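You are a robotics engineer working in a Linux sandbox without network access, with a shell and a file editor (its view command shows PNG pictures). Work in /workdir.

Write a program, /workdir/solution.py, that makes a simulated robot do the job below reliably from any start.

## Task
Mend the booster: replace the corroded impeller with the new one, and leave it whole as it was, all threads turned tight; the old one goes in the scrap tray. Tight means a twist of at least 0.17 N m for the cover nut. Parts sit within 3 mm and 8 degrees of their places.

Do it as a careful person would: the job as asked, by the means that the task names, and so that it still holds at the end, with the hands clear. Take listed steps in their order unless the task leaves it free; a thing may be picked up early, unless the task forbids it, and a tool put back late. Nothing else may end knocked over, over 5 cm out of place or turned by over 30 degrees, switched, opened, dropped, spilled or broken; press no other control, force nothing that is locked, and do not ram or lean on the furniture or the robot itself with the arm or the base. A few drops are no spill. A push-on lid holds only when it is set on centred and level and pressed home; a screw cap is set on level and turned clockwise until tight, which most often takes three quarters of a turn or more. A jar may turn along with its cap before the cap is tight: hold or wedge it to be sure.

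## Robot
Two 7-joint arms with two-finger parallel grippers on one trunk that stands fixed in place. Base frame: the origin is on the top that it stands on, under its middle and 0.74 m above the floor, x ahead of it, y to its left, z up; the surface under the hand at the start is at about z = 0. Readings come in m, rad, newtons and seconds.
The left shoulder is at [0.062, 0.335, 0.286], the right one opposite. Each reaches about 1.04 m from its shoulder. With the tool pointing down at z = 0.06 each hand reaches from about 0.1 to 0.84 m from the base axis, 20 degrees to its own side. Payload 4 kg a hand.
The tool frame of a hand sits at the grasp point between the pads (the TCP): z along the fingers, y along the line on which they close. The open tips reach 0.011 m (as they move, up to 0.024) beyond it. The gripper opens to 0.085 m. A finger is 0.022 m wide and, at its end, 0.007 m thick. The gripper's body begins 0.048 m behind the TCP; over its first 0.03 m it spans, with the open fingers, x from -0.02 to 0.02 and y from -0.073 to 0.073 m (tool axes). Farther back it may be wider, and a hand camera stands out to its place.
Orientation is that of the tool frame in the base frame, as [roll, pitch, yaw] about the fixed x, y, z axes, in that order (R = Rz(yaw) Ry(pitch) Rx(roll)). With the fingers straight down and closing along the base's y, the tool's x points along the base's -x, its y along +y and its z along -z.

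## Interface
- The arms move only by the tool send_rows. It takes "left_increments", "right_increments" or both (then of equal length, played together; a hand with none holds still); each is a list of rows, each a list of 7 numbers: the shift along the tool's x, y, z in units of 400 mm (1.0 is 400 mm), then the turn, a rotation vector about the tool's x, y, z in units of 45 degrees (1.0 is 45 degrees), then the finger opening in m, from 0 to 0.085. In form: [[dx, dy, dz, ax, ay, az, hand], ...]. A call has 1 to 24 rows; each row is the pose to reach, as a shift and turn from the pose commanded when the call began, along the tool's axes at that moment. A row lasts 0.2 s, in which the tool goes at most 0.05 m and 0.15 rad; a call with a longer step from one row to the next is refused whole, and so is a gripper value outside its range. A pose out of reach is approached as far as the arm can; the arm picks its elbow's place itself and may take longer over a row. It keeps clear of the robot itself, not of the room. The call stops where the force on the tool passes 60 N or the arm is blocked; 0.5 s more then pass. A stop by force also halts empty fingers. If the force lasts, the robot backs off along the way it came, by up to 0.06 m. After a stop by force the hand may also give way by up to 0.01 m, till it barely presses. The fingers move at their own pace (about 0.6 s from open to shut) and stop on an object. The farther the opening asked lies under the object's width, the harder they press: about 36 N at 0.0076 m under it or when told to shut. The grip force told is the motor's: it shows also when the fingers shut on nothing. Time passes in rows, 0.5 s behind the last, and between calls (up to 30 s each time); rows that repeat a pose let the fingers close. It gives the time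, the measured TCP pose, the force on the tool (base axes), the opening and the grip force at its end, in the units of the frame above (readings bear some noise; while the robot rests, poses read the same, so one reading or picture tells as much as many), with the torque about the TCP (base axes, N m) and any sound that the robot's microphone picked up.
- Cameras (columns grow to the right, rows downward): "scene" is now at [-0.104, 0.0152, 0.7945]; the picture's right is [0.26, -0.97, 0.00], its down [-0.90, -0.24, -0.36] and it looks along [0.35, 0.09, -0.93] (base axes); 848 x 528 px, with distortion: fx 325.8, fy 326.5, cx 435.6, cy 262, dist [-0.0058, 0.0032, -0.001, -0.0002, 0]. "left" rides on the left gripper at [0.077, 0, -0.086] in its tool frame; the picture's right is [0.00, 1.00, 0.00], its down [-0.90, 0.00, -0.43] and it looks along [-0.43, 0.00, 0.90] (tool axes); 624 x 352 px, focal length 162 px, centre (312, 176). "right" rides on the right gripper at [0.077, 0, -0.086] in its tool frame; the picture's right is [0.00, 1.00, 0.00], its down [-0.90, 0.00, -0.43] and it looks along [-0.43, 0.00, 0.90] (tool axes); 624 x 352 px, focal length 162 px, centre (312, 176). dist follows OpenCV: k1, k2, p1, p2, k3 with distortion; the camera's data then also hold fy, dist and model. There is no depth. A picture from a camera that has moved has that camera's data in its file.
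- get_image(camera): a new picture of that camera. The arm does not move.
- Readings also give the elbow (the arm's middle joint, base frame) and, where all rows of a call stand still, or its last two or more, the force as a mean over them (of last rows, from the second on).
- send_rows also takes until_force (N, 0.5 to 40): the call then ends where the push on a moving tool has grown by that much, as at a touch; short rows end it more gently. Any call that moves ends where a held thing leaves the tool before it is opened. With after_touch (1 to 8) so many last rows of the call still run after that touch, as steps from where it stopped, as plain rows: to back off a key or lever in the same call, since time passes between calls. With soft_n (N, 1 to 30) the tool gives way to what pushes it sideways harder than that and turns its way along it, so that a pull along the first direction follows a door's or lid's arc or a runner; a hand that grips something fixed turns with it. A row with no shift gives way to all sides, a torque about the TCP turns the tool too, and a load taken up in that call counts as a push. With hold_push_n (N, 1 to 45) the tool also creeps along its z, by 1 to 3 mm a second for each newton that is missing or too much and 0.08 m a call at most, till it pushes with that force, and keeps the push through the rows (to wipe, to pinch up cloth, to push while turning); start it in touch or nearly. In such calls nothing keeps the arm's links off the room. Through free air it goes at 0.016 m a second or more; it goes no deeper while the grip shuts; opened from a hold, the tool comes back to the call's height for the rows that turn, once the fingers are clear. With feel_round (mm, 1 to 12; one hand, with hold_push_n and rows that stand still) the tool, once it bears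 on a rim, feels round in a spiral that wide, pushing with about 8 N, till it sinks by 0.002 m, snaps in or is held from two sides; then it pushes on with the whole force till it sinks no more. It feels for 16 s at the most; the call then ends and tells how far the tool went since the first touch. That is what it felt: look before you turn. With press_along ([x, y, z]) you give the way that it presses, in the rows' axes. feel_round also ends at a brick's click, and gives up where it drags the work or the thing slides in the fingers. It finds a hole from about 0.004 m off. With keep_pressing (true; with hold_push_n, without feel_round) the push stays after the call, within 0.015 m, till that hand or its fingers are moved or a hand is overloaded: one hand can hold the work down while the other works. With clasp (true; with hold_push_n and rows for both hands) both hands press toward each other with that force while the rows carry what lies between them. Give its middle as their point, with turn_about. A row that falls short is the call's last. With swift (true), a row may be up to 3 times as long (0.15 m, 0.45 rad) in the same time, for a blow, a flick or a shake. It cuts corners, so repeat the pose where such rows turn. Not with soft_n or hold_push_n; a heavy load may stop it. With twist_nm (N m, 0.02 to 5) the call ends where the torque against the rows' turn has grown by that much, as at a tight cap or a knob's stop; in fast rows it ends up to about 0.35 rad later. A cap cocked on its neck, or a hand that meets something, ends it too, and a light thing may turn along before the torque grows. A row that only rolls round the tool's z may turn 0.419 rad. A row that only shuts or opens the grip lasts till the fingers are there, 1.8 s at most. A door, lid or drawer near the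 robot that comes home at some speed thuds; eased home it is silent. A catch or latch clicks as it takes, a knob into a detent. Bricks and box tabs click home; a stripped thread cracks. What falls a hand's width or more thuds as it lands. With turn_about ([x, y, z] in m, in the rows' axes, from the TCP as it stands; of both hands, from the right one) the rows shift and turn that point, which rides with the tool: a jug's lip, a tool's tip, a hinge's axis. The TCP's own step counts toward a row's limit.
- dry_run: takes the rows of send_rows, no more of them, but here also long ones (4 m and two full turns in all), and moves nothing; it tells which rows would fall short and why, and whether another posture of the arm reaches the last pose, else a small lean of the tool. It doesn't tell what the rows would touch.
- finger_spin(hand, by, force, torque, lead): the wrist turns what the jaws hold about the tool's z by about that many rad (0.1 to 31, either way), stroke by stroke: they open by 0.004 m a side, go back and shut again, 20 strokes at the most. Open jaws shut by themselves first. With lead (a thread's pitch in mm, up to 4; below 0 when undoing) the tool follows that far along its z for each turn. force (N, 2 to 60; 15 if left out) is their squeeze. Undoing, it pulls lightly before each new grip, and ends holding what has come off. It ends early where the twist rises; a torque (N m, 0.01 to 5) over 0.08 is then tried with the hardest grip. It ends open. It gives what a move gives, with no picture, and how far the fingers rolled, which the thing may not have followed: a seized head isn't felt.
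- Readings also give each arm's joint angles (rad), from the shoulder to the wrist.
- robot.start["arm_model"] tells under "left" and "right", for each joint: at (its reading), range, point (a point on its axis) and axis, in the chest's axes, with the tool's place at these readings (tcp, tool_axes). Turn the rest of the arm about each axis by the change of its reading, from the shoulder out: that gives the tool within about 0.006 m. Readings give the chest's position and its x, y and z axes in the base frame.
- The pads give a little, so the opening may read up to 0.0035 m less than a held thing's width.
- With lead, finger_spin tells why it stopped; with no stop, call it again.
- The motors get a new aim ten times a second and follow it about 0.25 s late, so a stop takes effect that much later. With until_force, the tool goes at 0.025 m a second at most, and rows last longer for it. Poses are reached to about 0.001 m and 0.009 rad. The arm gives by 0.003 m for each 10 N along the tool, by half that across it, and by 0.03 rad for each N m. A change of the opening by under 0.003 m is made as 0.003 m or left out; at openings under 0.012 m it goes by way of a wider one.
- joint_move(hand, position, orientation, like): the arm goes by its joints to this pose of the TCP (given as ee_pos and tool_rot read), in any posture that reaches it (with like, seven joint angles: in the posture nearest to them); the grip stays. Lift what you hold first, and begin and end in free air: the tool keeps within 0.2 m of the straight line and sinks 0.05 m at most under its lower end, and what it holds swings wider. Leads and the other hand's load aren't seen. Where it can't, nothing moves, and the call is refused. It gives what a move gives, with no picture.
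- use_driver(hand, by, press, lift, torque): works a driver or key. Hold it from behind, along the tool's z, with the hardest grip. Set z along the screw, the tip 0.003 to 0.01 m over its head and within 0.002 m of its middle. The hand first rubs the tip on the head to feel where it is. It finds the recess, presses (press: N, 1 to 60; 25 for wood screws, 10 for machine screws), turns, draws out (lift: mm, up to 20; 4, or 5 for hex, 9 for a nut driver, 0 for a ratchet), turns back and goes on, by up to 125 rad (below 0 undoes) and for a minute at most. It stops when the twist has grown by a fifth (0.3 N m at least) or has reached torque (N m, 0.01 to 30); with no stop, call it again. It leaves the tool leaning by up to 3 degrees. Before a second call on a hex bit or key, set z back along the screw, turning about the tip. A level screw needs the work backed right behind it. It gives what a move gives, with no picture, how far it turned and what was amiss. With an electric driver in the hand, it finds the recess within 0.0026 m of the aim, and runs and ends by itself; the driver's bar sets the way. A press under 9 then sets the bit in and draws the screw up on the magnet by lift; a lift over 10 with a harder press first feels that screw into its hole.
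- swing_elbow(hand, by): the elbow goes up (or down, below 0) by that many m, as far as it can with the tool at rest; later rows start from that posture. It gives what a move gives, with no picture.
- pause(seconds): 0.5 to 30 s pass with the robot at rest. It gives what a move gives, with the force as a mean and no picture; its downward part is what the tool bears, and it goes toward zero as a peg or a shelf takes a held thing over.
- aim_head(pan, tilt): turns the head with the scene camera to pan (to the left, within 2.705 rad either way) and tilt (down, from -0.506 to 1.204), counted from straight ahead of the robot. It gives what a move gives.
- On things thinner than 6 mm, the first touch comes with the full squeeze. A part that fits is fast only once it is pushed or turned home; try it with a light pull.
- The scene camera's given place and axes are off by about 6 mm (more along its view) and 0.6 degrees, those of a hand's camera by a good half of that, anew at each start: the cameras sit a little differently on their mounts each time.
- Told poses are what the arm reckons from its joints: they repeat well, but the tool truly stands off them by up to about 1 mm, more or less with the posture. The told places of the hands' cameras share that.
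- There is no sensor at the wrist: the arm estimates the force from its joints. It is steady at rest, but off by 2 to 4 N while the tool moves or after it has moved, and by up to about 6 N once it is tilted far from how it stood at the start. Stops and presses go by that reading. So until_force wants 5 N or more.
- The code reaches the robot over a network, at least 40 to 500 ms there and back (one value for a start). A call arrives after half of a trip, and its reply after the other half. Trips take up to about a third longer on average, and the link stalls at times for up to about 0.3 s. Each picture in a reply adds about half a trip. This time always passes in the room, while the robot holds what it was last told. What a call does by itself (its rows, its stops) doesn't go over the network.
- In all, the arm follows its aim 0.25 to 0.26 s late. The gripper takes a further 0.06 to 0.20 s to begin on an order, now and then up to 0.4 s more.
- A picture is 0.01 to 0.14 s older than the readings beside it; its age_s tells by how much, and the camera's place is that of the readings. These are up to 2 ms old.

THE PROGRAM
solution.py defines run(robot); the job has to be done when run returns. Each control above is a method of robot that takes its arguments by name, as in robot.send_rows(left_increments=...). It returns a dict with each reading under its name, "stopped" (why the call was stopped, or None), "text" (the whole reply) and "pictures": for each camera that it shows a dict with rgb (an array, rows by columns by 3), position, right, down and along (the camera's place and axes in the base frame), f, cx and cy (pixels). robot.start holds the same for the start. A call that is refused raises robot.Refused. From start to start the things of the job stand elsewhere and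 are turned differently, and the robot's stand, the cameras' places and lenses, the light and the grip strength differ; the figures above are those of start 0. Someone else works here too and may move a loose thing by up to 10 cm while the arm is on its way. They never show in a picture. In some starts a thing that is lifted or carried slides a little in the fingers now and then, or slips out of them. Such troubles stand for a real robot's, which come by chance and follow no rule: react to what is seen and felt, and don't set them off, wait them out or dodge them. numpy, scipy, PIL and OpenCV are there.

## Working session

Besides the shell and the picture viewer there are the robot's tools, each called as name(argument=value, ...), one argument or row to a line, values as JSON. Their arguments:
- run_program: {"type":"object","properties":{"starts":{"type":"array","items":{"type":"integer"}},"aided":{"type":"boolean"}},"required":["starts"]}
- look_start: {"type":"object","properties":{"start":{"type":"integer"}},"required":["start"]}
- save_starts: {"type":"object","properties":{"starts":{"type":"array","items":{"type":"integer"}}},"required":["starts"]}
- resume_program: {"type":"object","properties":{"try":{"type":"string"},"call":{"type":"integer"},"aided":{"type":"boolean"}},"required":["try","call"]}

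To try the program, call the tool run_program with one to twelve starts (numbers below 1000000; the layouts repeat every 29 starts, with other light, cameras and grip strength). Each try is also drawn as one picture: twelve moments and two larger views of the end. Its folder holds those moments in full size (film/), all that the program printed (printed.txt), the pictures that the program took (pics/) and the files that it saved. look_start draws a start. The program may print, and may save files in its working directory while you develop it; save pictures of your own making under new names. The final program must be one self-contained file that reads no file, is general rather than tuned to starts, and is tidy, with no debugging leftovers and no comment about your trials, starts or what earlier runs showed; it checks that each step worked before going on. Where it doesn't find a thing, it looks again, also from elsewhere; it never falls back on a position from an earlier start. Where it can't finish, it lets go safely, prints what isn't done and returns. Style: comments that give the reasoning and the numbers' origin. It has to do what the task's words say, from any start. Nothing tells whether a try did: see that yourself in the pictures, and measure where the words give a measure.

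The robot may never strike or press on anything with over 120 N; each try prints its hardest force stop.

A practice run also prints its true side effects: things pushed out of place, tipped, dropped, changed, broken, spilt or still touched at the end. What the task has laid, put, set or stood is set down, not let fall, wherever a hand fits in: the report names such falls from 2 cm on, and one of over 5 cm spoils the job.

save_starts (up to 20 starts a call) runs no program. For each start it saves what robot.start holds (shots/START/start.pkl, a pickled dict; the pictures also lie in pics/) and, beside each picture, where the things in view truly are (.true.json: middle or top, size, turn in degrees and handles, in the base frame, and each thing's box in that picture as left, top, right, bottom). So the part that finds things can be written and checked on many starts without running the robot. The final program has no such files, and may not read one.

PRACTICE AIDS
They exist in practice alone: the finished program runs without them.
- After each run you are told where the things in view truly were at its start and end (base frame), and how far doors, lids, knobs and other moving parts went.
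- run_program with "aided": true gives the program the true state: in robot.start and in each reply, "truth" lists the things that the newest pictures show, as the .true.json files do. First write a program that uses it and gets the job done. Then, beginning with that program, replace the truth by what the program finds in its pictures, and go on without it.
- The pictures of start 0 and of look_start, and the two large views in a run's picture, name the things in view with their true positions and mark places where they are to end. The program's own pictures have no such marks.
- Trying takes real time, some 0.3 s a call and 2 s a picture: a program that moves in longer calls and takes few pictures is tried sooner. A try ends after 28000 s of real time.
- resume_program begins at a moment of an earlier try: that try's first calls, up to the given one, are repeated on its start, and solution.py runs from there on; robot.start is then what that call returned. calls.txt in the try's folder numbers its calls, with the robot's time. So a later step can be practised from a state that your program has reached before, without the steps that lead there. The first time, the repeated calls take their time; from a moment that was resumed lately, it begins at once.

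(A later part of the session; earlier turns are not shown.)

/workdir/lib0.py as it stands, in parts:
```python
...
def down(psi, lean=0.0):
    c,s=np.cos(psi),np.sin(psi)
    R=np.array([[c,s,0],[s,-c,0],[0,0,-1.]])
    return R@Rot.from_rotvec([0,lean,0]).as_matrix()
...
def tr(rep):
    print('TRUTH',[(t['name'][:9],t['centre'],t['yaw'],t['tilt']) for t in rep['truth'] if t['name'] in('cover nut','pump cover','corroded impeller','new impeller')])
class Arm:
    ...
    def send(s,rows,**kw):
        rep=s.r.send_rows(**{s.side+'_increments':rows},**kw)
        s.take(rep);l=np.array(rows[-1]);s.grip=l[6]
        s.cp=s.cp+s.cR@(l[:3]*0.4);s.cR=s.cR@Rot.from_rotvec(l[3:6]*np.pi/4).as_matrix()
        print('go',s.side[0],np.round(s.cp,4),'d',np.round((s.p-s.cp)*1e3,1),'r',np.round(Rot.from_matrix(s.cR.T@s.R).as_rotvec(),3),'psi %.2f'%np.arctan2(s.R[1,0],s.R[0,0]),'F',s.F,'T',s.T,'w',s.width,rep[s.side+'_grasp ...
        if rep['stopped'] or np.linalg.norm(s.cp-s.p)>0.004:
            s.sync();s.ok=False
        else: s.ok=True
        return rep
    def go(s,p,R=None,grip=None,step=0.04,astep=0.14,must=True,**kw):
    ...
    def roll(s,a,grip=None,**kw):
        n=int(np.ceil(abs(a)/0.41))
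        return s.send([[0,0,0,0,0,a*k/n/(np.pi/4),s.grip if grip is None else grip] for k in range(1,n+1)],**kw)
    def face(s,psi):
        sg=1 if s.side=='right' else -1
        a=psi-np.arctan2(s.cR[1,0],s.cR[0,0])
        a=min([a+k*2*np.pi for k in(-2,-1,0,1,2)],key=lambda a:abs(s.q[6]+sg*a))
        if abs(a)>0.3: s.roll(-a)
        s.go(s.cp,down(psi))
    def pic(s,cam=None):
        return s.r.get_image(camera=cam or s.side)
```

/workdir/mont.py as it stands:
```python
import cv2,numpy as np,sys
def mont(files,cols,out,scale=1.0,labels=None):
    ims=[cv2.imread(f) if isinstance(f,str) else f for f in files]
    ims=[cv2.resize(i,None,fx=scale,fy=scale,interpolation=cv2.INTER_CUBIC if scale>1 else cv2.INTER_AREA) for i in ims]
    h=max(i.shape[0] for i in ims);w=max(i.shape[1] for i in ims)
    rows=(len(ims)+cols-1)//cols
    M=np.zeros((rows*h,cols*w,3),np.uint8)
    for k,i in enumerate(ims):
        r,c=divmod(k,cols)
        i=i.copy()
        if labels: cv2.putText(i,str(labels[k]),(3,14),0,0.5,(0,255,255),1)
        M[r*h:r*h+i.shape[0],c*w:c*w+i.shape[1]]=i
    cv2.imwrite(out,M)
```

```bash
cd /workdir; head -22 runs/007_start3/printed.txt; grep -v "^go" runs/007_start3/printed.txt | cut -c1-400 | grep -v TRUTH;  ls runs/007_start3/pics/*.png | xargs -n1 basename | tr '\n' ' '
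```

```text
go l [0.35 0.35 0.42] d [-0.1 -0.1  0.4] r [ 0.001  0.002 -0.   ] psi 3.14 F [-0.4 -1.  -0.3] T [ 0.14 -0.03 -0.12] w 0.0852 0.1 q [ 1.05 -0.15  0.96  1.57  0.12  1.66  3.06] t 3.6  
go r [ 0.277 -0.077  0.25 ] d [-0.5  0.3  0.1] r [0.002 0.004 0.004] psi 3.14 F [ 0.  -0.4 -0.5] T [-0.12 -0.03  0.01] w 0.0399 0.1 q [ 0.04  0.25 -0.98  1.89  0.22  1.12  2.03] t 5.7  
go r [ 0.277 -0.077  0.25 ] d [0.2 0.6 0.4] r [0.005 0.003 0.003] psi -1.20 F [ 0.  -0.3 -0.2] T [-0.11 -0.18 -0.04] w 0.0399 0.1 q [ 1.98  0.69  1.82  1.95 -0.67  1.43 -1.18] t 9.9  
go r [ 0.277 -0.077  0.25 ] d [0.  0.1 0.4] r [-0.    -0.004  0.003] psi -1.20 F [ 0.7 -0.1 -0.1] T [-0.15  0.01 -0.09] w 0.0399 0.0 q [ 1.97  0.69  1.82  1.95 -0.67  1.43 -1.18] t 10.7  
go r [ 0.277 -0.077  0.189] d [-0.1  0.2  0. ] r [-0.002 -0.004  0.004] psi -1.20 F [ 0.5 -0.5  1.3] T [-0.11 -0.1   0.09] w 0.0399 0.1 q [ 1.9   0.74  1.69  2.07 -0.78  1.29 -1.1 ] t 11.8  
go r [ 0.277 -0.077  0.189] d [-0.1  0.   0.2] r [-0.    -0.002  0.004] psi -1.20 F [ 1.3 -0.6  1.4] T [-0.13 -0.12  0.01] w 0.0248 30.3 q [ 1.9   0.74  1.69  2.07 -0.78  1.29 -1.1 ] t 13.1  
go r [ 0.277 -0.077  0.189] d [-1.1 -0.4  1.1] r [-0.002  0.002 -0.005] psi -2.98 F [-5.6 -3.   1.1] T [-0.15  0.01 -0.01] w 0.0245 29.5 q [-0.1   0.7  -1.5   2.01  0.76  1.19  1.59] t 17.0  
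go r [ 0.277 -0.077  0.189] d [-1.  -0.3  1.1] r [-0.002  0.    -0.009] psi -2.97 F [ 0.5 -0.3  0.5] T [ 0.02 -0.19  0.1 ] w 0.0364 0.1 q [-0.1   0.7  -1.5   2.01  0.76  1.19  1.59] t 18.4  
go r [ 0.277 -0.077  0.189] d [0.4 0.7 0.5] r [0.002 0.001 0.004] psi -1.20 F [-0.5 -0.8  0.9] T [-0.08 -0.2  -0.13] w 0.0364 0.0 q [ 1.9   0.75  1.7   2.07 -0.78  1.3  -1.1 ] t 22.3  
go r [ 0.277  -0.077   0.1897] d [0.2 0.4 0.5] r [-0.004  0.    -0.001] psi -1.20 F [ 0.6 -0.9  1.1] T [-0.03 -0.05 -0.07] w 0.0364 0.2 q [ 1.9   0.75  1.7   2.06 -0.78  1.3  -1.1 ] t 23.2  
go r [ 0.277  -0.077   0.1897] d [-0.1  0.3  0.5] r [-0.006  0.    -0.001] psi -1.20 F [-1.1 -1.2  1.9] T [-0.13  0.01 -0.05] w 0.0248 31.6 q [ 1.9   0.75  1.69  2.06 -0.78  1.3  -1.1 ] t 24.4  
go r [ 0.277  -0.077   0.1897] d [-1.  -0.3  1.4] r [ 0.001 -0.    -0.   ] psi -2.98 F [-4.8 -3.3  2.2] T [-0.29 -0.07 -0.08] w 0.0248 31.5 q [-0.1   0.7  -1.5   2.01  0.76  1.19  1.59] t 28.3  
go r [ 0.277  -0.077   0.1897] d [-0.9 -0.3  1.4] r [-0.     0.    -0.005] psi -2.98 F [-0.2  0.5 -0.1] T [-0.28 -0.14 -0.07] w 0.036 0.0 q [-0.1   0.7  -1.5   2.01  0.76  1.19  1.59] t 30.0  
go r [ 0.277  -0.077   0.1897] d [0.  0.6 0.4] r [0.    0.003 0.006] psi -1.21 F [0.2 0.  0. ] T [-0.22 -0.18 -0.11] w 0.036 0.1 q [ 1.9   0.75  1.7   2.06 -0.78  1.3  -1.11] t 34.0  
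go r [ 0.277  -0.077   0.1904] d [ 0.1  0.4 -0.3] r [-0.004  0.002  0.002] psi -1.20 F [0.1 0.1 0.1] T [-0.24 -0.16 -0.09] w 0.036 0.0 q [ 1.9   0.75  1.7   2.06 -0.78  1.3  -1.1 ] t 34.9  
go r [ 0.277  -0.077   0.1904] d [ 0.   0.4 -0.3] r [-0.006  0.002  0.001] psi -1.20 F [-0.1 -0.3  0.6] T [-0.27 -0.01 -0.08] w 0.0245 28.8 q [ 1.9   0.75  1.69  2.06 -0.78  1.3  -1.1 ] t 36.2  
go r [ 0.277  -0.077   0.1904] d [-1.1 -0.4  0.9] r [-0.002  0.    -0.004] psi -2.98 F [-4.4 -2.5 -0.5] T [-0.17 -0.01 -0.01] w 0.024 29.0 q [-0.1   0.69 -1.5   2.01  0.76  1.19  1.59] t 40.1  
go r [ 0.277  -0.077   0.1904] d [-1.  -0.4  1. ] r [-0.004  0.    -0.006] psi -2.98 F [ 0.5 -0.3 -0.8] T [-0.18 -0.04 -0.01] w 0.0364 0.0 q [-0.1   0.69 -1.5   2.01  0.76  1.19  1.6 ] t 42.0  
go r [ 0.277  -0.077   0.1904] d [-0.4  1.2  0.9] r [ 0.004 -0.002  0.006] psi -1.21 F [-0.6 -0.1  0. ] T [-0.13 -0.24 -0.05] w 0.0364 0.1 q [ 1.91  0.75  1.7   2.07 -0.78  1.3  -1.1 ] t 45.9  
go r [ 0.277  -0.077   0.1911] d [ 0.2  0.5 -0.2] r [-0.002 -0.002  0.001] psi -1.20 F [-0.8 -0.5  0.6] T [-0.11 -0.37 -0.07] w 0.0364 0.1 q [ 1.9   0.75  1.7   2.06 -0.78  1.3  -1.1 ] t 46.8  
go r [ 0.277  -0.077   0.1911] d [ 0.   0.5 -0.2] r [-0.004 -0.002  0.001] psi -1.20 F [-1.  -1.1  1.2] T [-0.07 -0.33 -0.04] w 0.0248 31.8 q [ 1.9   0.75  1.7   2.06 -0.78  1.3  -1.1 ] t 48.0  
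go r [ 0.277  -0.077   0.1911] d [-0.7 -0.4  0.7] r [-0.002  0.004 -0.004] psi -2.98 F [-5.9 -2.  -0.3] T [-0.18 -0.28 -0.04] w 0.0248 31.4 q [-0.1   0.69 -1.49  2.01  0.75  1.19  1.6 ] t 51.9  
clock: 122.1 | ee_pos: [0.2779, -0.0768, 0.2003] | tool_rot: [3.127, -0.003, -2.77] | contact_force: [-1.0, -0.2, -1.1] | wrist_torque: [-0.15, -0.33, -0.03] | grip_width: 0.0245 | grasp_force: 33.9 | joint angles: [0.948, 0.194, 0.124, 2.023, -0.047, 0.925, 2.714] | elbow: [0.1119, -0.267, 0.6991] | fingers rolled: -7.854 | strokes: 3 | stopped: it has come off its thread and is still held
clock: 292.7 | ee_pos: [0.2761, 0.0164, 0.1957] | tool_rot: [3.138, 0.0, 1.333] | contact_force: [0.1, 0.1, 0.4] | mean force: [0.12, 0.09, 0.43] | wrist_torque: [-0.11, -0.16, -0.13] | grip_width: 0.0381 | grasp_force: 0.0 | joint angles: [0.962, 0.36, -0.068, 1.803, 0.033, 0.979, 0.29] | elbow: [0.149, -0.2121, 0.68] | fingers rolled: -11.99 | strokes: 5
clock: 360.0 | ee_pos: [0.2765, 0.0165, 0.1988] | tool_rot: [-3.138, 0.001, -2.423] | contact_force: [-0.5, -0.6, -0.2] | mean force: [-0.45, -0.61, -0.22] | wrist_torque: [0.07, -0.16, -0.05] | grip_width: 0.0381 | grasp_force: 0.1 | joint angles: [0.288, 0.611, -1.122, 1.773, 0.607, 1.15, 2.258] | elbow: [0.2901, -0.2709, 0.634] | fingers rolled: -12.008 | strokes: 6
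clock: 422.3 | ee_pos: [0.2762, 0.0166, 0.2028] | tool_rot: [-3.137, 0.003, -1.395] | contact_force: [0.5, -0.7, -0.2] | mean force: [0.49, -0.65, -0.1] | wrist_torque: [0.06, -0.1, -0.08] | grip_width: 0.0376 | grasp_force: 0.0 | joint angles: [0.201, 0.817, -1.443, 1.768, 0.841, 1.34, 3.058] | elbow: [0.358, -0.2811, 0.5791] | fingers rolled: -10.489 | strokes: 5
000_left.png 000_right.png 000_scene.png 057_right.png 061_right.png 070_right.png 072_right.png 121_right.png 
```

```bash
cd /workdir; cat > main.py <<'E'
def undo(R):
    U=np.pi/4
    z0=R.cp[2]
    for k in range(14):
        fwd=[[0,0,0,0,0,-4.5*j/11/U,0.015] for j in range(1,12)]
        back=[[0,0,0,0,0,-4.5*j/11/U,0.036] for j in range(11,-1,-1)]
        if k<7:
            back[-1][2]=-0.00072/0.4
            R.send([[0,0,0,0,0,0,0.015]]+fwd+back)
        else:
            R.send([[0,0,0,0,0,0,0.015]]+fwd)
            p=R.cp.copy();f0=R.F[2]
            R.go(p+[0,0,0.004],step=0.002,must=False)
            print('pull',k,f0,R.F[2],R.p[2]-p[2])
            if R.F[2]-f0>-4: return True
            R.go(p+[0,0,0.0007]);R.send([[0,0,0,0,0,0,0.036]]);R.roll(4.5)
def run(robot):
    R=Arm(robot,'right');L=Arm(robot,'left')
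    nuts=[np.array(t['centre']) for t in robot.start['truth'] if t['name']=='cover nut']
    c=np.mean(nuts,axis=0)
    L.go([0.35,0.35,0.42])
    for n,park in zip(nuts,[(0.38,-0.27),(0.38,-0.21),(0.44,-0.24)]):
        R.go([n[0],n[1],0.25],grip=0.04);R.face(-1.3)
        R.go([n[0],n[1],0.189])
        if not undo(R): return
        R.go(R.cp+[0,0,0.02]);tr(R.pic())
        R.face(0)
        R.go(R.cp+[0,0,0.03])
        R.go([park[0],park[1],0.25],down(0))
        R.go([park[0],park[1],0.045])
        rep=R.go([park[0],park[1],0.02],step=0.004,until_force=5)
        R.go(R.p,grip=0.045);tr(R.pic())
        R.go([park[0],park[1],0.06]);R.pic()
        R.go([park[0],park[1],0.25])
    R.go([c[0],c[1],0.25],grip=0.085);R.go([c[0],c[1],0.21])
    for psi in (np.pi,np.pi/2,-1.5,0):
        R.face(psi);R.pic()
    R.go([c[0],c[1],0.21],down(0),0.05)
    R.go([c[0],c[1],0.193]);R.pic()
    R.go([c[0],c[1],0.193],grip=0.0);tr(R.pic())
    R.go([c[0],c[1],0.225],step=0.005);tr(R.pic())
    R.go([c[0],c[1],0.26])
    R.go([0.29,-0.175,0.26],down(0))
    R.go([0.29,-0.175,0.06])
    rep=R.go([0.29,-0.175,0.02],step=0.004,until_force=5)
    R.go(R.p,grip=0.06);tr(R.pic())
    R.go([0.29,-0.175,0.08]);R.pic()
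    R.go([0.29,-0.175,0.25])
    R.go([c[0],c[1],0.25],grip=0.085);R.go([c[0],c[1],0.2])
    for psi in (np.pi,np.pi/2,-1.5,0):
        R.face(psi);tr(R.pic())
E
cat lib0.py main.py > solution.py
```

```text
(no output)
```

run_program(
  starts=[3,17,20],
  aided=true,
)

```text
start 3: the program ran to its end; ended at 351 s after 138 calls; force stops 0; side effects: none; picture: runs/008_start3/film.png
truly, at the start (base frame, m): new impeller middle [0.269, -0.274, 0.012], turned -157.0 degrees; pump cover middle [0.239, -0.03, 0.166], turned -90.0 degrees; cover nut middle [0.277, -0.077, 0.167], turned -90.0 degrees; cover nut middle [0.277, 0.017, 0.167], turned -90.0 degrees; cover nut middle [0.196, -0.03, 0.167], turned -90.0 degrees; booster scrap top [0.26, 0.17, 0.004], turned -90.0 degrees; leaflet middle [0.489, 0.126, 0.133], turned -101.0 degrees; thumb nut middle [0.396, -0.342, 0.008], turned -90.0 degrees; thumb nut middle [0.339, -0.342, 0.008], turned -90.0 degrees; scrap tray middle [0.26, 0.17, 0.014], turned -90.0 degrees; thumb nut middle [0.282, -0.342, 0.008], turned -90.0 degrees; thumb nut middle [0.225, -0.342, 0.008], turned -90.0 degrees; white slat middle [0.415, -0.485, 0.033], turned -90.0 degrees; green slat middle [0.373, -0.485, 0.033], turned -90.0 degrees; white slat middle [0.331, -0.485, 0.033], turned -90.0 degrees; white slat middle [0.289, -0.485, 0.033], turned -90.0 degrees
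truly, at the end (base frame, m): new impeller middle [0.269, -0.274, 0.012], turned -157.0 degrees; pump cover middle [0.279, -0.175, 0.016], turned -90.0 degrees; cover nut middle [0.378, -0.27, 0.009], turned -133.0 degrees; cover nut middle [0.38, -0.211, 0.009], turned -134.0 degrees; cover nut middle [0.44, -0.241, 0.009], turned -134.0 degrees; corroded impeller middle [0.25, -0.03, 0.153], turned -90.0 degrees; booster scrap top [0.26, 0.17, 0.004], turned -90.0 degrees; scrap tray middle [0.26, 0.17, 0.014], turned -90.0 degrees; leaflet middle [0.489, 0.126, 0.133], turned -101.0 degrees; thumb nut middle [0.225, -0.342, 0.008], turned -90.0 degrees; thumb nut middle [0.282, -0.342, 0.008], turned -90.0 degrees; thumb nut middle [0.339, -0.342, 0.008], turned -90.0 degrees; thumb nut middle [0.396, -0.342, 0.008], turned -90.0 degrees
.25 -0.03  0.2 ] d [-0.7 -0.4  0.4] r [-0.001  0.002 -0.004] psi -3.14 F [ 0.  -0.7  0. ] T [ 0.   -0.21 -0.07] w 0.0852 0.0 q [ 0.08  0.79 -1.56  1.93  0.83  1.31  1.24] t 340.8  
TRUTH [('new impel', [0.269, -0.274, 0.012], -157.0, 0), ('pump cove', [0.279, -0.175, 0.016], -90.0, 0), ('cover nut', [0.378, -0.27, 0.009], -133.0, 0), ('cover nut', [0.38, -0.211, 0.009], -134.0, 0), ('cover nut', [0.44, -0.241, 0.009], -134.0, 0), ('corroded ', [0.25, -0.03, 0.153], -90.0, 0)]
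go r [ 0.25 -0.03  0.2 ] d [0.  0.2 1.3] r [0.004 0.007 0.004] psi 1.57 F [-0.7 -0.4 -0.4] T [-0.11 -0.34 -0.05] w 0.0852 0.0 q [ 0.65  0.27 -0.42  1.95  0.13  0.95  0.43] t 342.8  
go r [ 0.25 -0.03  0.2 ] d [ 0.  -0.2  0.8] r [ 0.004  0.007 -0.003] psi 1.57 F [-1.1 -0.1 -0.5] T [-0.11 -0.38 -0.03] w 0.0852 0.0 q [ 0.65  0.27 -0.43  1.95  0.13  0.95  0.44] t 343.7  
TRUTH [('new impel', [0.269, -0.274, 0.012], -157.0, 0), ('pump cove', [0.279, -0.175, 0.016], -90.0, 0), ('cover nut', [0.378, -0.27, 0.009], -133.0, 0), ('cover nut', [0.38, -0.211, 0.009], -134.0, 0), ('cover nut', [0.44, -0.241, 0.009], -134.0, 0), ('corroded ', [0.25, -0.03, 0.153], -90.0, 0)]
go r [ 0.25 -0.03  0.2 ] d [0.2 0.5 1. ] r [ 0.006 -0.002 -0.002] psi -1.50 F [-0.9 -0.1 -0.5] T [-0.21 -0.41  0.07] w 0.0852 0.1 q [ 2.02  0.74  1.66  1.99 -0.77  1.32 -1.59] t 346.9  
go r [ 0.25 -0.03  0.2 ] d [-0.2 -0.4  0.3] r [ 0.002 -0.002 -0.006] psi -1.49 F [0.6 0.3 0.7] T [-0.27 -0.11  0.12] w 0.0852 0.1 q [ 2.01  0.74  1.66  1.99 -0.77  1.32 -1.59] t 347.7  
TRUTH [('new impel', [0.269, -0.274, 0.012], -157.0, 0), ('pump cove', [0.279, -0.175, 0.016], -90.0, 0), ('cover nut', [0.378, -0.27, 0.009], -133.0, 0), ('cover nut', [0.38, -0.211, 0.009], -134.0, 0), ('cover nut', [0.44, -0.241, 0.009], -134.0, 0), ('corroded ', [0.25, -0.03, 0.153], -90.0, 0)]
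go r [ 0.25 -0.03  0.2 ] d [ 0.  -0.7  0. ] r [ 0.004  0.003 -0.005] psi 0.00 F [ 0.  -1.1 -0.1] T [ 0.05 -0.18 -0.15] w 0.0852 0.0 q [ 1.42  0.25  0.52  1.98 -0.15  0.95 -0.83] t 349.7  
go r [ 0.25 -0.03  0.2 ] d [-0.8 -0.2 -0.1] r [ 0.006  0.004 -0.   ] psi -0.00 F [-0.4 -1.7  0.4] T [ 0.11 -0.33 -0.11] w 0.0852 0.0 q [ 1.43  0.25  0.52  1.98 -0.15  0.94 -0.84] t 350.5  
TRUTH [('new impel', [0.269, -0.274, 0.012], -157.0, 0), ('pump cove', [0.279, -0.175, 0.016], -90.0, 0), ('cover nut', [0.378, -0.27, 0.009], -133.0, 0), ('cover nut', [0.38, -0.211, 0.009], -134.0, 0), ('cover nut', [0.44, -0.241, 0.009], -134.0, 0), ('corroded ', [0.25, -0.03, 0.153], -90.0, 0)]

start 17: the program crashed; ended at 299 s after 82 calls; force stops 0; side effects: booster nut2 is still touched; picture: runs/008_start17/film.png
truly, at the start (base frame, m): new impeller middle [0.09, -0.13, 0.012], turned -62.0 degrees; pump cover middle [0.239, -0.03, 0.166], turned -90.0 degrees; cover nut middle [0.277, -0.077, 0.167], turned -90.0 degrees; cover nut middle [0.277, 0.017, 0.167], turned -90.0 degrees; cover nut middle [0.196, -0.03, 0.167], turned -90.0 degrees; booster scrap top [0.26, 0.17, 0.004], turned -90.0 degrees; leaflet middle [0.51, 0.19, 0.133], turned -90.0 degrees; scrap tray middle [0.26, 0.17, 0.014], turned -90.0 degrees; thumb nut middle [0.339, -0.342, 0.008], turned -90.0 degrees
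truly, at the end (base frame, m): new impeller middle [0.09, -0.13, 0.012], turned -62.0 degrees; pump cover middle [0.239, -0.03, 0.166], turned -90.0 degrees; cover nut middle [0.38, -0.27, 0.009], turned -138.0 degrees; cover nut middle [0.379, -0.21, 0.009], turned -133.0 degrees; cover nut middle [0.195, -0.03, 0.198], turned 39.0 degrees; booster scrap top [0.26, 0.17, 0.004], turned -90.0 degrees; scrap tray middle [0.26, 0.17, 0.014], turned -90.0 degrees; thumb nut middle [0.225, -0.342, 0.008], turned -90.0 degrees; thumb nut middle [0.282, -0.342, 0.008], turned -90.0 degrees; leaflet middle [0.51, 0.19, 0.133], turned -90.0 degrees; thumb nut middle [0.339, -0.342, 0.008], turned -90.0 degrees; thumb nut middle [0.396, -0.342, 0.008], turned -90.0 degrees
001] psi -1.30 F [-0.1 -0.6 -1.1] T [-0.02 -0.06 -0.03] w 0.0364 0.0 q [ 2.21  0.57  1.56  2.08 -0.64  1.14 -1.66] t 269.9  
go r [ 0.196 -0.03   0.194] d [ 0.1 -0.3 -0.3] r [ 0.002 -0.002 -0.001] psi -1.30 F [-0.4  1.6 -1.5] T [-0.31 -0.09 -0.03] w 0.0359 0.1 q [ 2.21  0.57  1.56  2.07 -0.64  1.15 -1.65] t 278.3  
go r [ 0.196 -0.03   0.194] d [ 0.2 -0.1 -0.1] r [-0.004 -0.002 -0.002] psi -3.08 F [-3.6 -0.6 -2. ] T [ 0.18 -0.17 -0.09] w 0.0244 30.7 q [ 0.18  0.8  -1.62  2.02  0.85  1.3   1.09] t 282.8  
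go r [ 0.196 -0.03   0.198] d [ 0.2 -0.2 -4.1] r [-0.007 -0.002 -0.008] psi -3.08 F [-3.8  1.2 -9.3] T [ 0.12 -0.19 -0.1 ] w 0.0244 29.7 q [ 0.17  0.81 -1.63  2.02  0.85  1.3   1.1 ] t 284.2  
pull 7 -2.0 -9.3 -0.00014000000000000123
go r [ 0.196  -0.03    0.1947] d [ 0.2 -0.2 -0.8] r [-0.     0.002  0.   ] psi -3.08 F [ -3.7   2.  -12.1] T [ 0.12 -0.18 -0.1 ] w 0.0239 30.1 q [ 0.17  0.81 -1.63  2.02  0.85  1.3   1.1 ] t 285.2  
go r [ 0.196  -0.03    0.1947] d [ 0.4 -0.2 -0.7] r [-0.002  0.002 -0.003] psi -3.07 F [-0.6  0.4 -1.6] T [-0.18 -0.12 -0.09] w 0.0364 0.1 q [ 0.17  0.81 -1.63  2.02  0.85  1.3   1.1 ] t 287.4  
go r [ 0.196  -0.03    0.1947] d [0.4 0.2 4. ] r [0.    0.006 0.006] psi -1.30 F [ 1.5  0.6 -2. ] T [-0.16  0.14  0.11] w 0.0364 0.1 q [ 2.22  0.54  1.54  2.06 -0.6   1.14 -1.7 ] t 291.6  
go r [ 0.196  -0.03    0.1947] d [0.6 0.  3.8] r [0.005 0.002 0.004] psi -3.08 F [-0.9  1.7 -0.8] T [-0.12 -0.14 -0.01] w 0.0247 30.4 q [ 0.17  0.8  -1.63  2.01  0.84  1.31  1.1 ] t 296.5  
go r [ 0.196  -0.03    0.1987] d [ 0.  -0.4  3.5] r [0.005 0.002 0.006] psi -3.08 F [ 0.2  0.7 -3.6] T [-0.04  0.07 -0.05] w 0.0247 30.5 q [ 0.17  0.79 -1.64  2.    0.83  1.32  1.11] t 297.9  
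pull 8 -0.8 -3.6 0.007459999999999994
go r [ 0.196  -0.03    0.2187] d [ 0.  -0.5  4.3] r [0.005 0.002 0.006] psi -3.08 F [-1.   1.5 -3.1] T [-0.16 -0.25  0.11] w 0.0247 30.1 q [ 0.15  0.77 -1.68  1.96  0.78  1.36  1.14] t 299.0  
Traceback (most recent call last):
  File "solution.py", line 75, in run
    R.go(R.cp+[0,0,0.02]);tr(R.pic())
    ~~~~^^^^^^^^^^^^^^^^^
  File "solution.py", line 37, in go
    if not s.ok and must and not kw: raise RuntimeError('move failed')
                                     ^^^^^^^^^^^^^^^^^^^^^^^^^^^^^^^^^
RuntimeError: move failed

start 20: the program crashed; ended at 190 s after 56 calls; force stops 0; side effects: none; picture: runs/008_start20/film.png
truly, at the start (base frame, m): new impeller middle [0.127, -0.006, 0.012], turned -10.0 degrees; pump cover middle [0.239, -0.03, 0.166], turned -90.0 degrees; cover nut middle [0.277, -0.077, 0.167], turned -90.0 degrees; cover nut middle [0.277, 0.017, 0.167], turned -90.0 degrees; cover nut middle [0.196, -0.03, 0.167], turned -90.0 degrees; booster scrap top [0.26, 0.17, 0.004], turned -90.0 degrees; leaflet middle [0.475, 0.177, 0.133], turned -97.0 degrees; thumb nut middle [0.339, -0.342, 0.008], turned -90.0 degrees; thumb nut middle [0.396, -0.342, 0.008], turned -90.0 degrees; thumb nut middle [0.282, -0.342, 0.008], turned -90.0 degrees; thumb nut middle [0.225, -0.342, 0.008], turned -90.0 degrees; scrap tray middle [0.26, 0.17, 0.014], turned -90.0 degrees
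truly, at the end (base frame, m): new impeller middle [0.127, -0.006, 0.012], turned -10.0 degrees; pump cover middle [0.239, -0.03, 0.166], turned -90.0 degrees; cover nut middle [0.38, -0.27, 0.009], turned -134.0 degrees; cover nut middle [0.492, -0.222, 0.009], turned -76.0 degrees; cover nut middle [0.196, -0.03, 0.167], turned -90.0 degrees; booster scrap top [0.26, 0.17, 0.004], turned -90.0 degrees; thumb nut middle [0.396, -0.342, 0.008], turned -90.0 degrees; thumb nut middle [0.339, -0.342, 0.008], turned -90.0 degrees; thumb nut middle [0.282, -0.342, 0.008], turned -90.0 degrees; thumb nut middle [0.225, -0.342, 0.008], turned -90.0 degrees; green slat middle [0.373, -0.485, 0.033], turned -90.0 degrees; white slat middle [0.415, -0.485, 0.033], turned -90.0 degrees; white slat middle [0.331, -0.485, 0.033], turned -90.0 degrees; white slat middle [0.289, -0.485, 0.033], turned -90.0 degrees; slat board middle [0.31, -0.485, 0.009], turned -90.0 degrees; green slat middle [0.247, -0.485, 0.033], turned -90.0 degrees
1.16] t 172.9  
go r [0.277  0.017  0.1947] d [-0.5  0.4  0.1] r [-0.002 -0.007  0.004] psi -1.30 F [ 1.3 -0.2  1.6] T [0.13 0.27 0.02] w 0.036 0.1 q [ 1.88  0.77  1.49  1.84 -0.8   1.33 -1.48] t 176.7  
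go r [0.277  0.017  0.1947] d [ 1.2 -0.1  0.7] r [-0.004 -0.002  0.006] psi -3.09 F [ 3.  -1.  -0.5] T [-0.04  0.2  -0.04] w 0.024 34.1 q [ 0.22  1.09 -1.73  1.78  1.07  1.61  1.15] t 180.9  
go r [0.277  0.017  0.1987] d [-0.4 -0.2  0.2] r [-0.006 -0.     0.006] psi -3.09 F [-0.6  0.3  1.6] T [-0.06 -0.01 -0.02] w 0.024 34.8 q [ 0.22  1.08 -1.73  1.77  1.06  1.61  1.15] t 182.1  
pull 8 -0.5 1.6 0.004160000000000025
go r [0.277  0.017  0.2187] d [-0.3 -0.2  0.8] r [-0.006 -0.     0.006] psi -3.09 F [-1.5 -0.9 -1. ] T [ 0.15 -0.2   0.03] w 0.024 34.6 q [ 0.22  1.05 -1.75  1.74  1.03  1.64  1.17] t 182.9  
TRUTH [('new impel', [0.127, -0.006, 0.012], -10.0, 0), ('pump cove', [0.239, -0.03, 0.166], -90.0, 0), ('cover nut', [0.38, -0.27, 0.009], -134.0, 0), ('cover nut', [0.275, 0.017, 0.198], 49.0, 4), ('cover nut', [0.196, -0.03, 0.167], -90.0, 0)]
go r [0.277  0.017  0.2187] d [-1.3  0.1  0.3] r [ 0.002  0.002 -0.002] psi 0.00 F [ 1.6  0.1 -0.5] T [ 0.12  0.19 -0.07] w 0.024 34.6 q [ 1.43  0.35  0.56  1.78 -0.21  1.07 -0.79] t 185.9  
go r [0.277  0.017  0.2187] d [-0.1  0.3  0.3] r [ 0.002  0.002 -0.   ] psi 0.00 F [ 0.3 -0.3 -0.9] T [ 0.15 -0.02 -0.11] w 0.024 35.2 q [ 1.42  0.35  0.56  1.78 -0.21  1.07 -0.79] t 186.7  
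go r [0.277  0.017  0.2487] d [-0.2  0.  -0.1] r [ 0.002  0.002 -0.   ] psi 0.00 F [ 0.   0.4 -0.9] T [ 0.12  0.14 -0.07] w 0.024 34.6 q [ 1.43  0.32  0.56  1.72 -0.18  1.16 -0.82] t 187.5  
go r [ 0.38 -0.21  0.25] d [-1.  -1.1 -0.2] r [0.006 0.    0.002] psi -0.00 F [ 1.4 -0.2 -0.4] T [0.12 0.23 0.06] w 0.0149 0.2 q [ 1.01  0.16  0.77  1.92 -0.13  1.11 -0.19] t 189.6 stopped in row 7 (right hand): the held thing left the tool; the commanded pose is now the measured one 
Traceback (most recent call last):
  File "solution.py", line 78, in run
    R.go([park[0],park[1],0.25],down(0))
    ~~~~^^^^^^^^^^^^^^^^^^^^^^^^^^^^^^^^
  File "solution.py", line 37, in go
    if not s.ok and must and not kw: raise RuntimeError('move failed')
                                     ^^^^^^^^^^^^^^^^^^^^^^^^^^^^^^^^^
RuntimeError: move failed
```

```bash
cd /workdir; ls runs; sed -n 6,22p runs/008_start3/printed.txt; grep -h "^pull" runs/0{08,09,10}*/printed.txt;  ls runs/008_start3/pics/*.png | xargs -n1 basename | tr '\n' ' '
```

```text
003_start3
004_start3
005_start3
006_start3
007_start3
008_start17
008_start20
008_start3
go r [ 0.277  -0.077   0.1897] d [-0.1  0.1 -0.1] r [ 0.004 -0.003  0.   ] psi -1.30 F [ 0.7 -0.2 -0.1] T [-0.12  0.03 -0.09] w 0.0364 0.1 q [ 1.9   0.77  1.72  2.07 -0.8   1.31 -1.17] t 20.3  
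go r [ 0.277  -0.077   0.1904] d [ 0.4 -0.5  0.2] r [-0.001 -0.004  0.001] psi -1.30 F [-0.2 -0.2  1.4] T [-0.06 -0.21  0.09] w 0.036 0.1 q [ 1.9   0.76  1.72  2.07 -0.79  1.31 -1.18] t 29.2  
go r [ 0.277  -0.077   0.1912] d [-0.1  0.6  0.6] r [ 0.006 -0.002  0.009] psi -1.31 F [-0.9 -1.1 -0.5] T [-0.03 -0.3  -0.13] w 0.0364 0.1 q [ 1.91  0.77  1.72  2.07 -0.79  1.31 -1.19] t 37.4  
go r [ 0.277  -0.077   0.1919] d [0.5 0.2 0.9] r [0.007 0.002 0.005] psi -1.31 F [ 0.  -1.1 -1.2] T [-0.12 -0.28 -0.1 ] w 0.036 0.1 q [ 1.91  0.77  1.73  2.06 -0.79  1.31 -1.19] t 45.5  
go r [ 0.277  -0.077   0.1926] d [ 0.4 -0.5  0.8] r [ 0.006 -0.002  0.002] psi -1.30 F [ 0.2 -0.3  0.4] T [-0.22 -0.11  0.02] w 0.0364 0.0 q [ 1.91  0.76  1.73  2.07 -0.79  1.32 -1.18] t 53.5  
go r [ 0.277  -0.077   0.1933] d [-0.1  0.4  0.6] r [ 0.008 -0.    -0.   ] psi -1.30 F [-0.6 -0.4  0. ] T [-0.07 -0.22 -0.09] w 0.036 0.0 q [ 1.91  0.76  1.73  2.06 -0.78  1.31 -1.19] t 61.7  
go r [ 0.277 -0.077  0.194] d [-0.1  0.5  0.8] r [ 0.002 -0.002  0.007] psi -1.31 F [-0.1  0.8  0.6] T [-0.4  -0.06 -0.1 ] w 0.0364 0.0 q [ 1.91  0.76  1.73  2.06 -0.78  1.32 -1.19] t 69.8  
go r [ 0.277 -0.077  0.194] d [-2.2 -0.3  1.7] r [-0.004  0.002 -0.004] psi -3.08 F [-4.4 -1.5  2.3] T [ 0.03  0.01 -0.07] w 0.0248 32.0 q [-0.11  0.65 -1.47  2.    0.71  1.17  1.54] t 74.2  
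go r [ 0.277 -0.077  0.198] d [-2.1 -0.4 -2.3] r [-0.004  0.003 -0.004] psi -3.08 F [-3.9  0.6 -5.6] T [ 0.04  0.02 -0.06] w 0.0248 31.9 q [-0.11  0.65 -1.47  2.    0.71  1.17  1.54] t 75.4  
pull 7 2.3 -5.6 0.0016600000000000226
go r [ 0.277  -0.077   0.1947] d [-2.1 -0.3  1. ] r [-0.004  0.003 -0.004] psi -3.08 F [-4.7 -1.3  2.5] T [ 0.02  0.05 -0.05] w 0.0248 31.8 q [-0.11  0.65 -1.47  2.    0.71  1.17  1.54] t 76.3  
go r [ 0.277  -0.077   0.1947] d [-2.1 -0.3  1.1] r [-0.004  0.002 -0.009] psi -3.07 F [ 0.1 -0.7  1.8] T [ 0.   -0.1  -0.03] w 0.036 0.0 q [-0.11  0.65 -1.47  2.    0.71  1.17  1.55] t 77.8  
go r [ 0.277  -0.077   0.1947] d [ 0.  -0.6  0.9] r [ 0.002 -0.002  0.006] psi -1.31 F [-0.6  0.1  0.4] T [-0.11 -0.16 -0.15] w 0.036 0.0 q [ 1.91  0.76  1.73  2.06 -0.78  1.32 -1.19] t 81.7  
go r [ 0.277  -0.077   0.1947] d [-1.8 -0.4  1.2] r [-0.002  0.003 -0.009] psi -3.07 F [-4.6 -0.1  0.2] T [-0.12 -0.13  0.01] w 0.0245 28.8 q [-0.1   0.65 -1.47  2.    0.71  1.17  1.55] t 86.0  
go r [ 0.277  -0.077   0.1987] d [ 0.2 -0.7  0.2] r [ 0.002 -0.    -0.002] psi -3.08 F [-0.3  0.6 -0.2] T [-0.22 -0.25  0.06] w 0.0245 28.8 q [-0.11  0.65 -1.47  1.99  0.71  1.18  1.55] t 87.3  
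pull 8 0.2 -0.2 0.004159999999999997
go r [ 0.277  -0.077   0.2187] d [0.3 0.7 0.2] r [ 0.004  0.001 -0.002] psi -3.08 F [ 0.8 -0.2 -0.8] T [-0.22 -0.12 -0.01] w 0.0245 28.3 q [-0.13  0.63 -1.51  1.95  0.67  1.23  1.58] t 89.0  
pull 7 -0.8 -10.4 0.00046000000000007146
pull 8 -0.9 -2.7 0.003960000000000047
pull 7 -1.6 -8.1 0.0003599999999999992
pull 8 -1.8 -1.4 0.003459999999999991
pull 7 -2.0 -9.3 -0.00014000000000000123
pull 8 -0.8 -3.6 0.007459999999999994
pull 7 2.3 -9.6 0.0004600000000000437
pull 8 1.1 -0.4 0.003960000000000019
pull 7 -0.4 -9.0 0.0004600000000000437
pull 8 -0.5 1.6 0.004160000000000025
pull 7 2.3 -5.6 0.0016600000000000226
pull 8 0.2 -0.2 0.004159999999999997
pull 7 0.1 -9.0 0.0003599999999999992
pull 8 0.2 -1.0 0.003060000000000007
pull 7 1.3 -9.1 0.0007600000000000384
pull 8 0.1 -0.2 0.0034600000000000186
000_left.png 000_right.png 000_scene.png 033_right.png 043_right.png 045_right.png 075_right.png 085_right.png 087_right.png 113_right.png 121_right.png 124_right.png 130_right.png 133_right.png 137_right.png 140_right.png 143_right.png 145_right.png 147_right.png 153_right.png 156_right.png 162_right.png 165_right.png 168_right.png 172_right.png grep: runs/009*/printed.txt: No such file or directory
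grep: runs/010*/printed.txt: No such file or directory
```

```bash
cd /workdir; cat >> mont.py <<'E'
def crop(f,x0,y0,x1,y1): return cv2.imread(f)[y0:y1,x0:x1]
E
python3 -c "
from mont import *
d='runs/008_start3/pics/%03d_right.png'
mont([crop(d%k,232,110,392,270) for k in (33,43,45,121,140,143,145,156,162,165,168,172)],4,'v/m0.png',2.6)
"
```

```text
(no output)
```

View /workdir/v/m0.png

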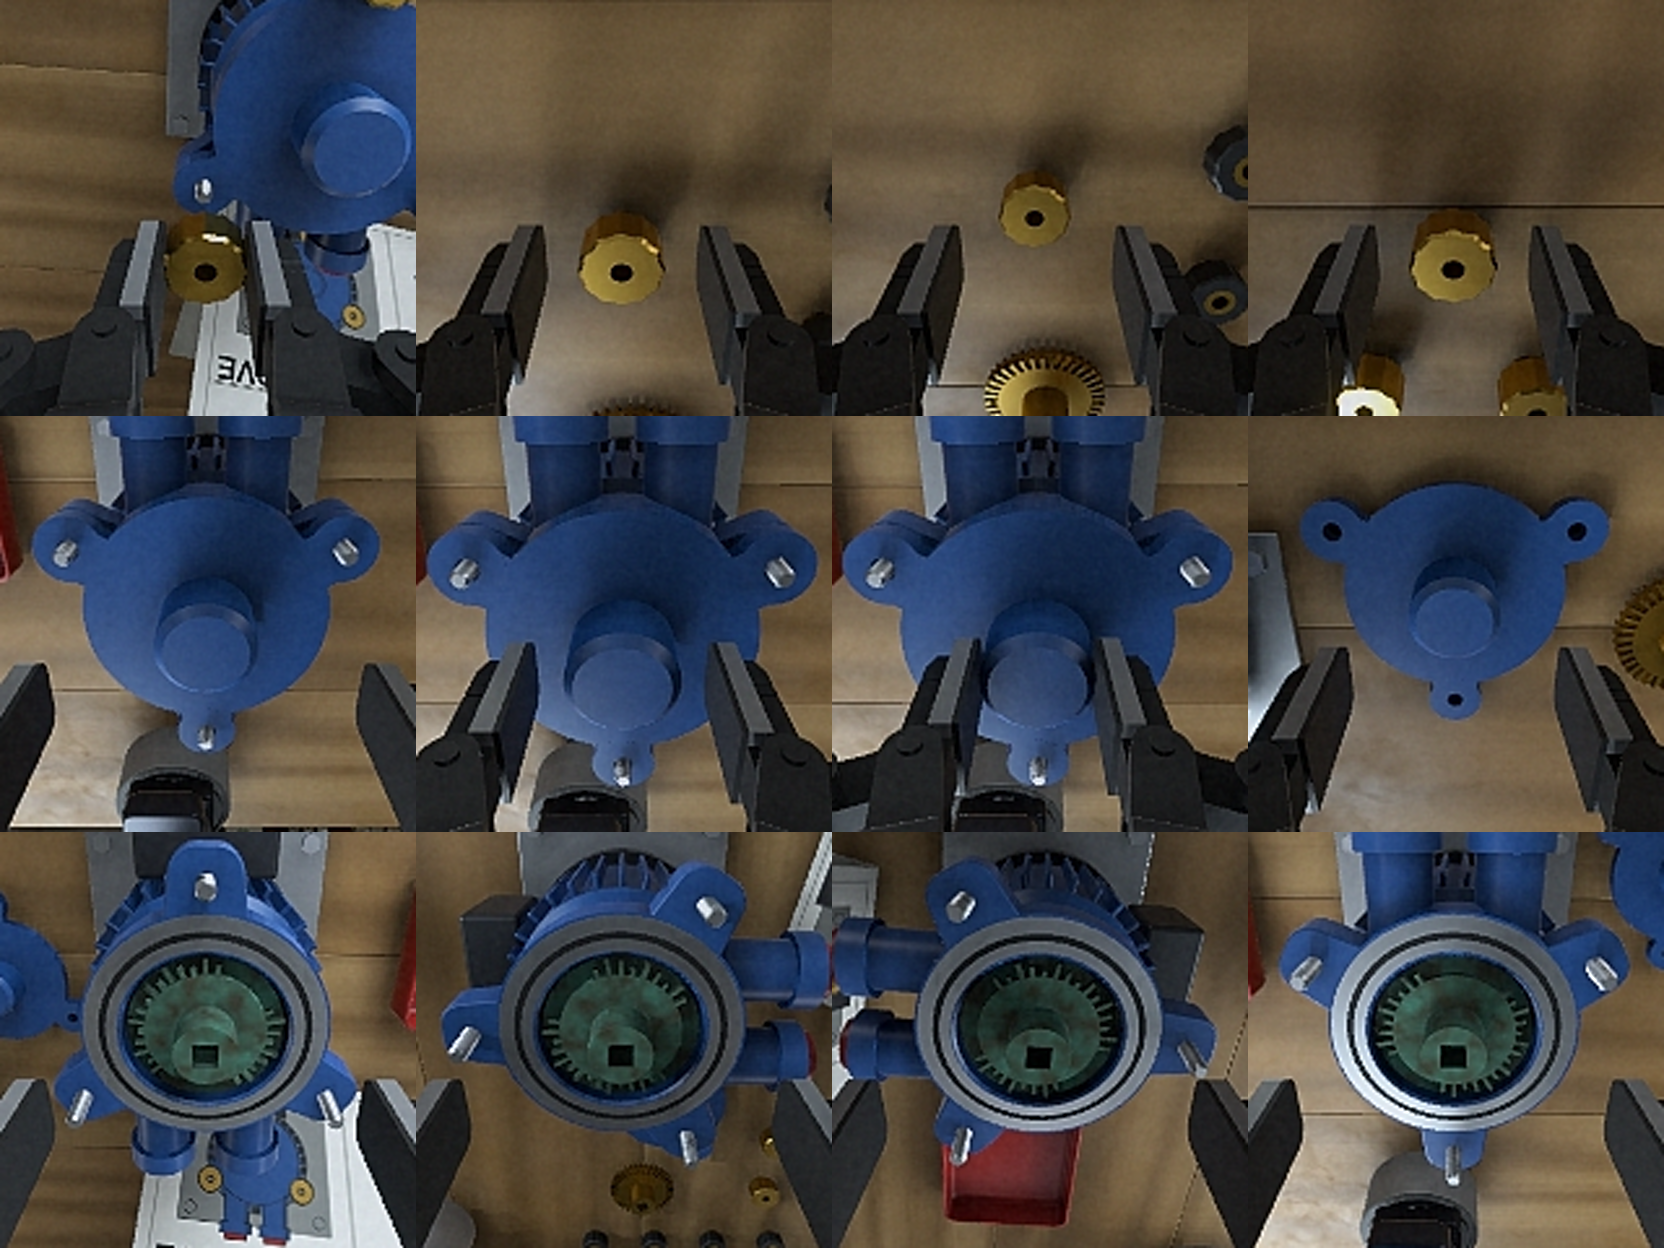

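```bash
cd /workdir; sed -i "s/if rep\['stopped'\] or np.linalg.norm(s.cp-s.p)>0.004:/if rep['stopped'] or 'out of reach' in rep['text']:/" lib0.py; cat > main.py <<'E'
def run(robot):
    R=Arm(robot,'right');L=Arm(robot,'left')
    c=np.array([0.25,-0.03])
    R.go([c[0],c[1],0.2],down(0),grip=0.035)
    R.go([c[0],c[1],0.177]);R.pic()
    R.go([c[0],c[1],0.177],grip=0.0);tr(R.pic())
    for z in (0.18,0.185,0.19,0.2): R.go([c[0],c[1],z],step=0.003)
    tr(R.pic())
    R.go([c[0],c[1],0.24]);R.go([0.26,0.17,0.24],down(np.pi/2));R.pic()
    R.go([0.26,0.17,0.06])
    R.go([0.26,0.17,0.02],step=0.004,until_force=5)
    R.go(R.p,grip=0.035);tr(R.pic())
    R.go([0.26,0.17,0.08]);R.pic()
    R.go([0.26,0.17,0.25]);R.go([c[0],c[1],0.25],grip=0.085);R.go([c[0],c[1],0.19])
    for psi in (np.pi,np.pi/2,-1.5,0):
        R.face(psi);R.pic()
    R.go([c[0]-0.07,c[1],0.2]);R.pic()
    R.go([c[0],c[1],0.35]);R.go([0.3,-0.05,0.40],down(np.pi/2))
    # side views of the right hand
    look=lambda psi:down(psi,-1.1)
    L.go([0.3,0.33,0.48]);L.face(np.pi/2)
    L.go([0.3,0.2,0.48],down(np.pi/2,-1.0),must=False);L.pic()
    for psi in (0,-np.pi/2):
        R.face(psi);L.pic()
    R.go(R.cp,grip=0.03);L.pic()
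    R.face(0);R.go([0.3,0.0,0.25],down(0,-0.9),must=False);R.pic()
    R.go([0.25,-0.15,0.3],down(-0.6,-0.9),must=False);R.pic()
    R.go([0.1,-0.2,0.4],down(-1.2,-0.9),must=False);R.pic()
    robot.aim_head(pan=0.0,tilt=1.2);R.pic('scene')
E
cat lib0.py main.py > solution.py
```

```text
(no output)
```

resume_program(
  try="008_start3",
  call=138,
  aided=true,
)

```text
start 3: the program ran to its end; ended at 421 s after 61 calls; force stops 0; side effects: none; picture: runs/009_start3/film.png
truly, at the start (base frame, m): new impeller middle [0.269, -0.274, 0.012], turned -157.0 degrees; pump cover middle [0.239, -0.03, 0.166], turned -90.0 degrees; cover nut middle [0.277, -0.077, 0.167], turned -90.0 degrees; cover nut middle [0.277, 0.017, 0.167], turned -90.0 degrees; cover nut middle [0.196, -0.03, 0.167], turned -90.0 degrees; booster scrap top [0.26, 0.17, 0.004], turned -90.0 degrees; leaflet middle [0.489, 0.126, 0.133], turned -101.0 degrees; thumb nut middle [0.396, -0.342, 0.008], turned -90.0 degrees; thumb nut middle [0.339, -0.342, 0.008], turned -90.0 degrees; scrap tray middle [0.26, 0.17, 0.014], turned -90.0 degrees; thumb nut middle [0.282, -0.342, 0.008], turned -90.0 degrees; thumb nut middle [0.225, -0.342, 0.008], turned -90.0 degrees; white slat middle [0.415, -0.485, 0.033], turned -90.0 degrees; green slat middle [0.373, -0.485, 0.033], turned -90.0 degrees; white slat middle [0.331, -0.485, 0.033], turned -90.0 degrees; white slat middle [0.289, -0.485, 0.033], turned -90.0 degrees
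truly, at the end (base frame, m): new impeller middle [0.269, -0.274, 0.012], turned -157.0 degrees; pump cover middle [0.279, -0.175, 0.016], turned -90.0 degrees; cover nut middle [0.378, -0.27, 0.009], turned -133.0 degrees; cover nut middle [0.38, -0.211, 0.009], turned -134.0 degrees; cover nut middle [0.44, -0.241, 0.009], turned -134.0 degrees; corroded impeller middle [0.26, 0.169, 0.016], turned 0.0 degrees; booster scrap top [0.26, 0.17, 0.004], turned -90.0 degrees; thumb nut middle [0.225, -0.342, 0.008], turned -90.0 degrees; leaflet middle [0.489, 0.126, 0.133], turned -101.0 degrees
0.8  0. ] T [ 0.01 -0.09 -0.09] w 0.0852 0.1 q [ 1.04 -0.26  0.71  1.46  0.18  1.87  2.85] t 394.7  
go l [0.3  0.33 0.48] d [-0.3 -0.1 -0.5] r [ 0.002 -0.001 -0.002] psi 1.57 F [ 0.2 -1.6  0.7] T [ 0.21 -0.06  0.03] w 0.0852 0.0 q [-1.12 -0.22 -0.78  1.42 -0.16  1.88 -1.27] t 399.8  
go l [0.3  0.33 0.48] d [-0.3  0.1 -0.6] r [ 0.002 -0.002 -0.002] psi 1.57 F [ 0.  -1.6  0.3] T [ 0.27 -0.09  0.04] w 0.0852 0.0 q [-1.12 -0.22 -0.78  1.42 -0.16  1.88 -1.27] t 400.6  
go l [0.3  0.2  0.48] d [0.  0.1 0.2] r [-0.002  0.002 -0.007] psi 1.58 F [-3.1  0.6 -1.7] T [-0.29 -0.05  0.33] w 0.0852 0.0 q [-1.1  -0.09 -0.54  1.83 -0.9   1.93 -1.09] t 402.9  
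go r [ 0.3  -0.05  0.4 ] d [1.1 1.1 1.1] r [0.002 0.    0.002] psi -0.00 F [-0.1  0.4 -0.3] T [-0.18 -0.24  0.04] w 0.0852 0.0 q [ 1.89  0.28  1.4   1.44 -0.28  1.65 -0.52] t 405.2  
go r [ 0.3  -0.05  0.4 ] d [1.3 0.9 1.2] r [ 0.002 -0.    -0.003] psi 0.00 F [ 0.   0.3 -0.1] T [-0.16 -0.22  0.03] w 0.0852 0.1 q [ 1.89  0.28  1.4   1.44 -0.28  1.65 -0.51] t 406.0  
go r [ 0.3  -0.05  0.4 ] d [1.2 1.  1.2] r [0.001 0.003 0.003] psi -1.57 F [-0.7  0.4  0.6] T [-0.26 -0.29 -0.08] w 0.0852 0.1 q [ 1.86  0.62  1.88  1.44 -0.61  1.86 -1.68] t 408.1  
go r [ 0.3  -0.05  0.4 ] d [1.3 1.  1.3] r [-0.     0.004 -0.004] psi -1.57 F [-0.9  0.3  0.7] T [-0.23 -0.26 -0.07] w 0.0852 0.0 q [ 1.86  0.62  1.88  1.44 -0.61  1.86 -1.68] t 409.0  
go r [ 0.3  -0.05  0.4 ] d [1.2 1.  1.3] r [-0.     0.004 -0.004] psi -1.57 F [-0.9  0.3  0.8] T [-0.23 -0.27 -0.07] w 0.0304 0.1 q [ 1.86  0.62  1.88  1.44 -0.61  1.86 -1.68] t 410.4  
go r [ 0.3  -0.05  0.4 ] d [1.3 0.5 0.8] r [-0.004 -0.002 -0.003] psi 0.00 F [ 0.  -0.3  0.8] T [-0.01 -0.23  0.1 ] w 0.0304 0.0 q [ 1.43  0.14  0.7   1.43 -0.09  1.6  -0.74] t 412.6  
go r [ 0.3  -0.05  0.4 ] d [1.2 0.6 0.8] r [-0.004 -0.001 -0.   ] psi 0.00 F [ 0.  -0.6  0.3] T [ 0.02 -0.21  0.08] w 0.0304 0.0 q [ 1.44  0.14  0.7   1.43 -0.09  1.6  -0.74] t 413.4  
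go r [0.3  0.   0.25] d [0.5 0.4 0.2] r [-0.006 -0.002 -0.003] psi 0.01 F [-0.4 -1.5  1.1] T [-0.11 -0.71 -0.15] w 0.0304 0.1 q [ 0.82  0.83  0.44  1.23 -0.66  2.01 -0.37] t 415.4  
go r [ 0.25 -0.15  0.3 ] d [ 1.  -0.1  0.5] r [ 0.005 -0.004  0.001] psi -0.60 F [ 0.5 -0.1  1.9] T [-0.33 -0.68 -0.12] w 0.0304 0.0 q [ 0.53  0.37  0.57  1.89 -0.61  1.79 -0.37] t 417.3  
go r [ 0.1 -0.2  0.4] d [0.8 0.1 1.1] r [ 0.001  0.004 -0.001] psi -1.20 F [-0.4 -0.1  2. ] T [-0.28 -0.55 -0.18] w 0.0304 0.2 q [ 0.4  -0.5   0.57  2.21 -0.54  1.76 -1.13] t 419.4
```

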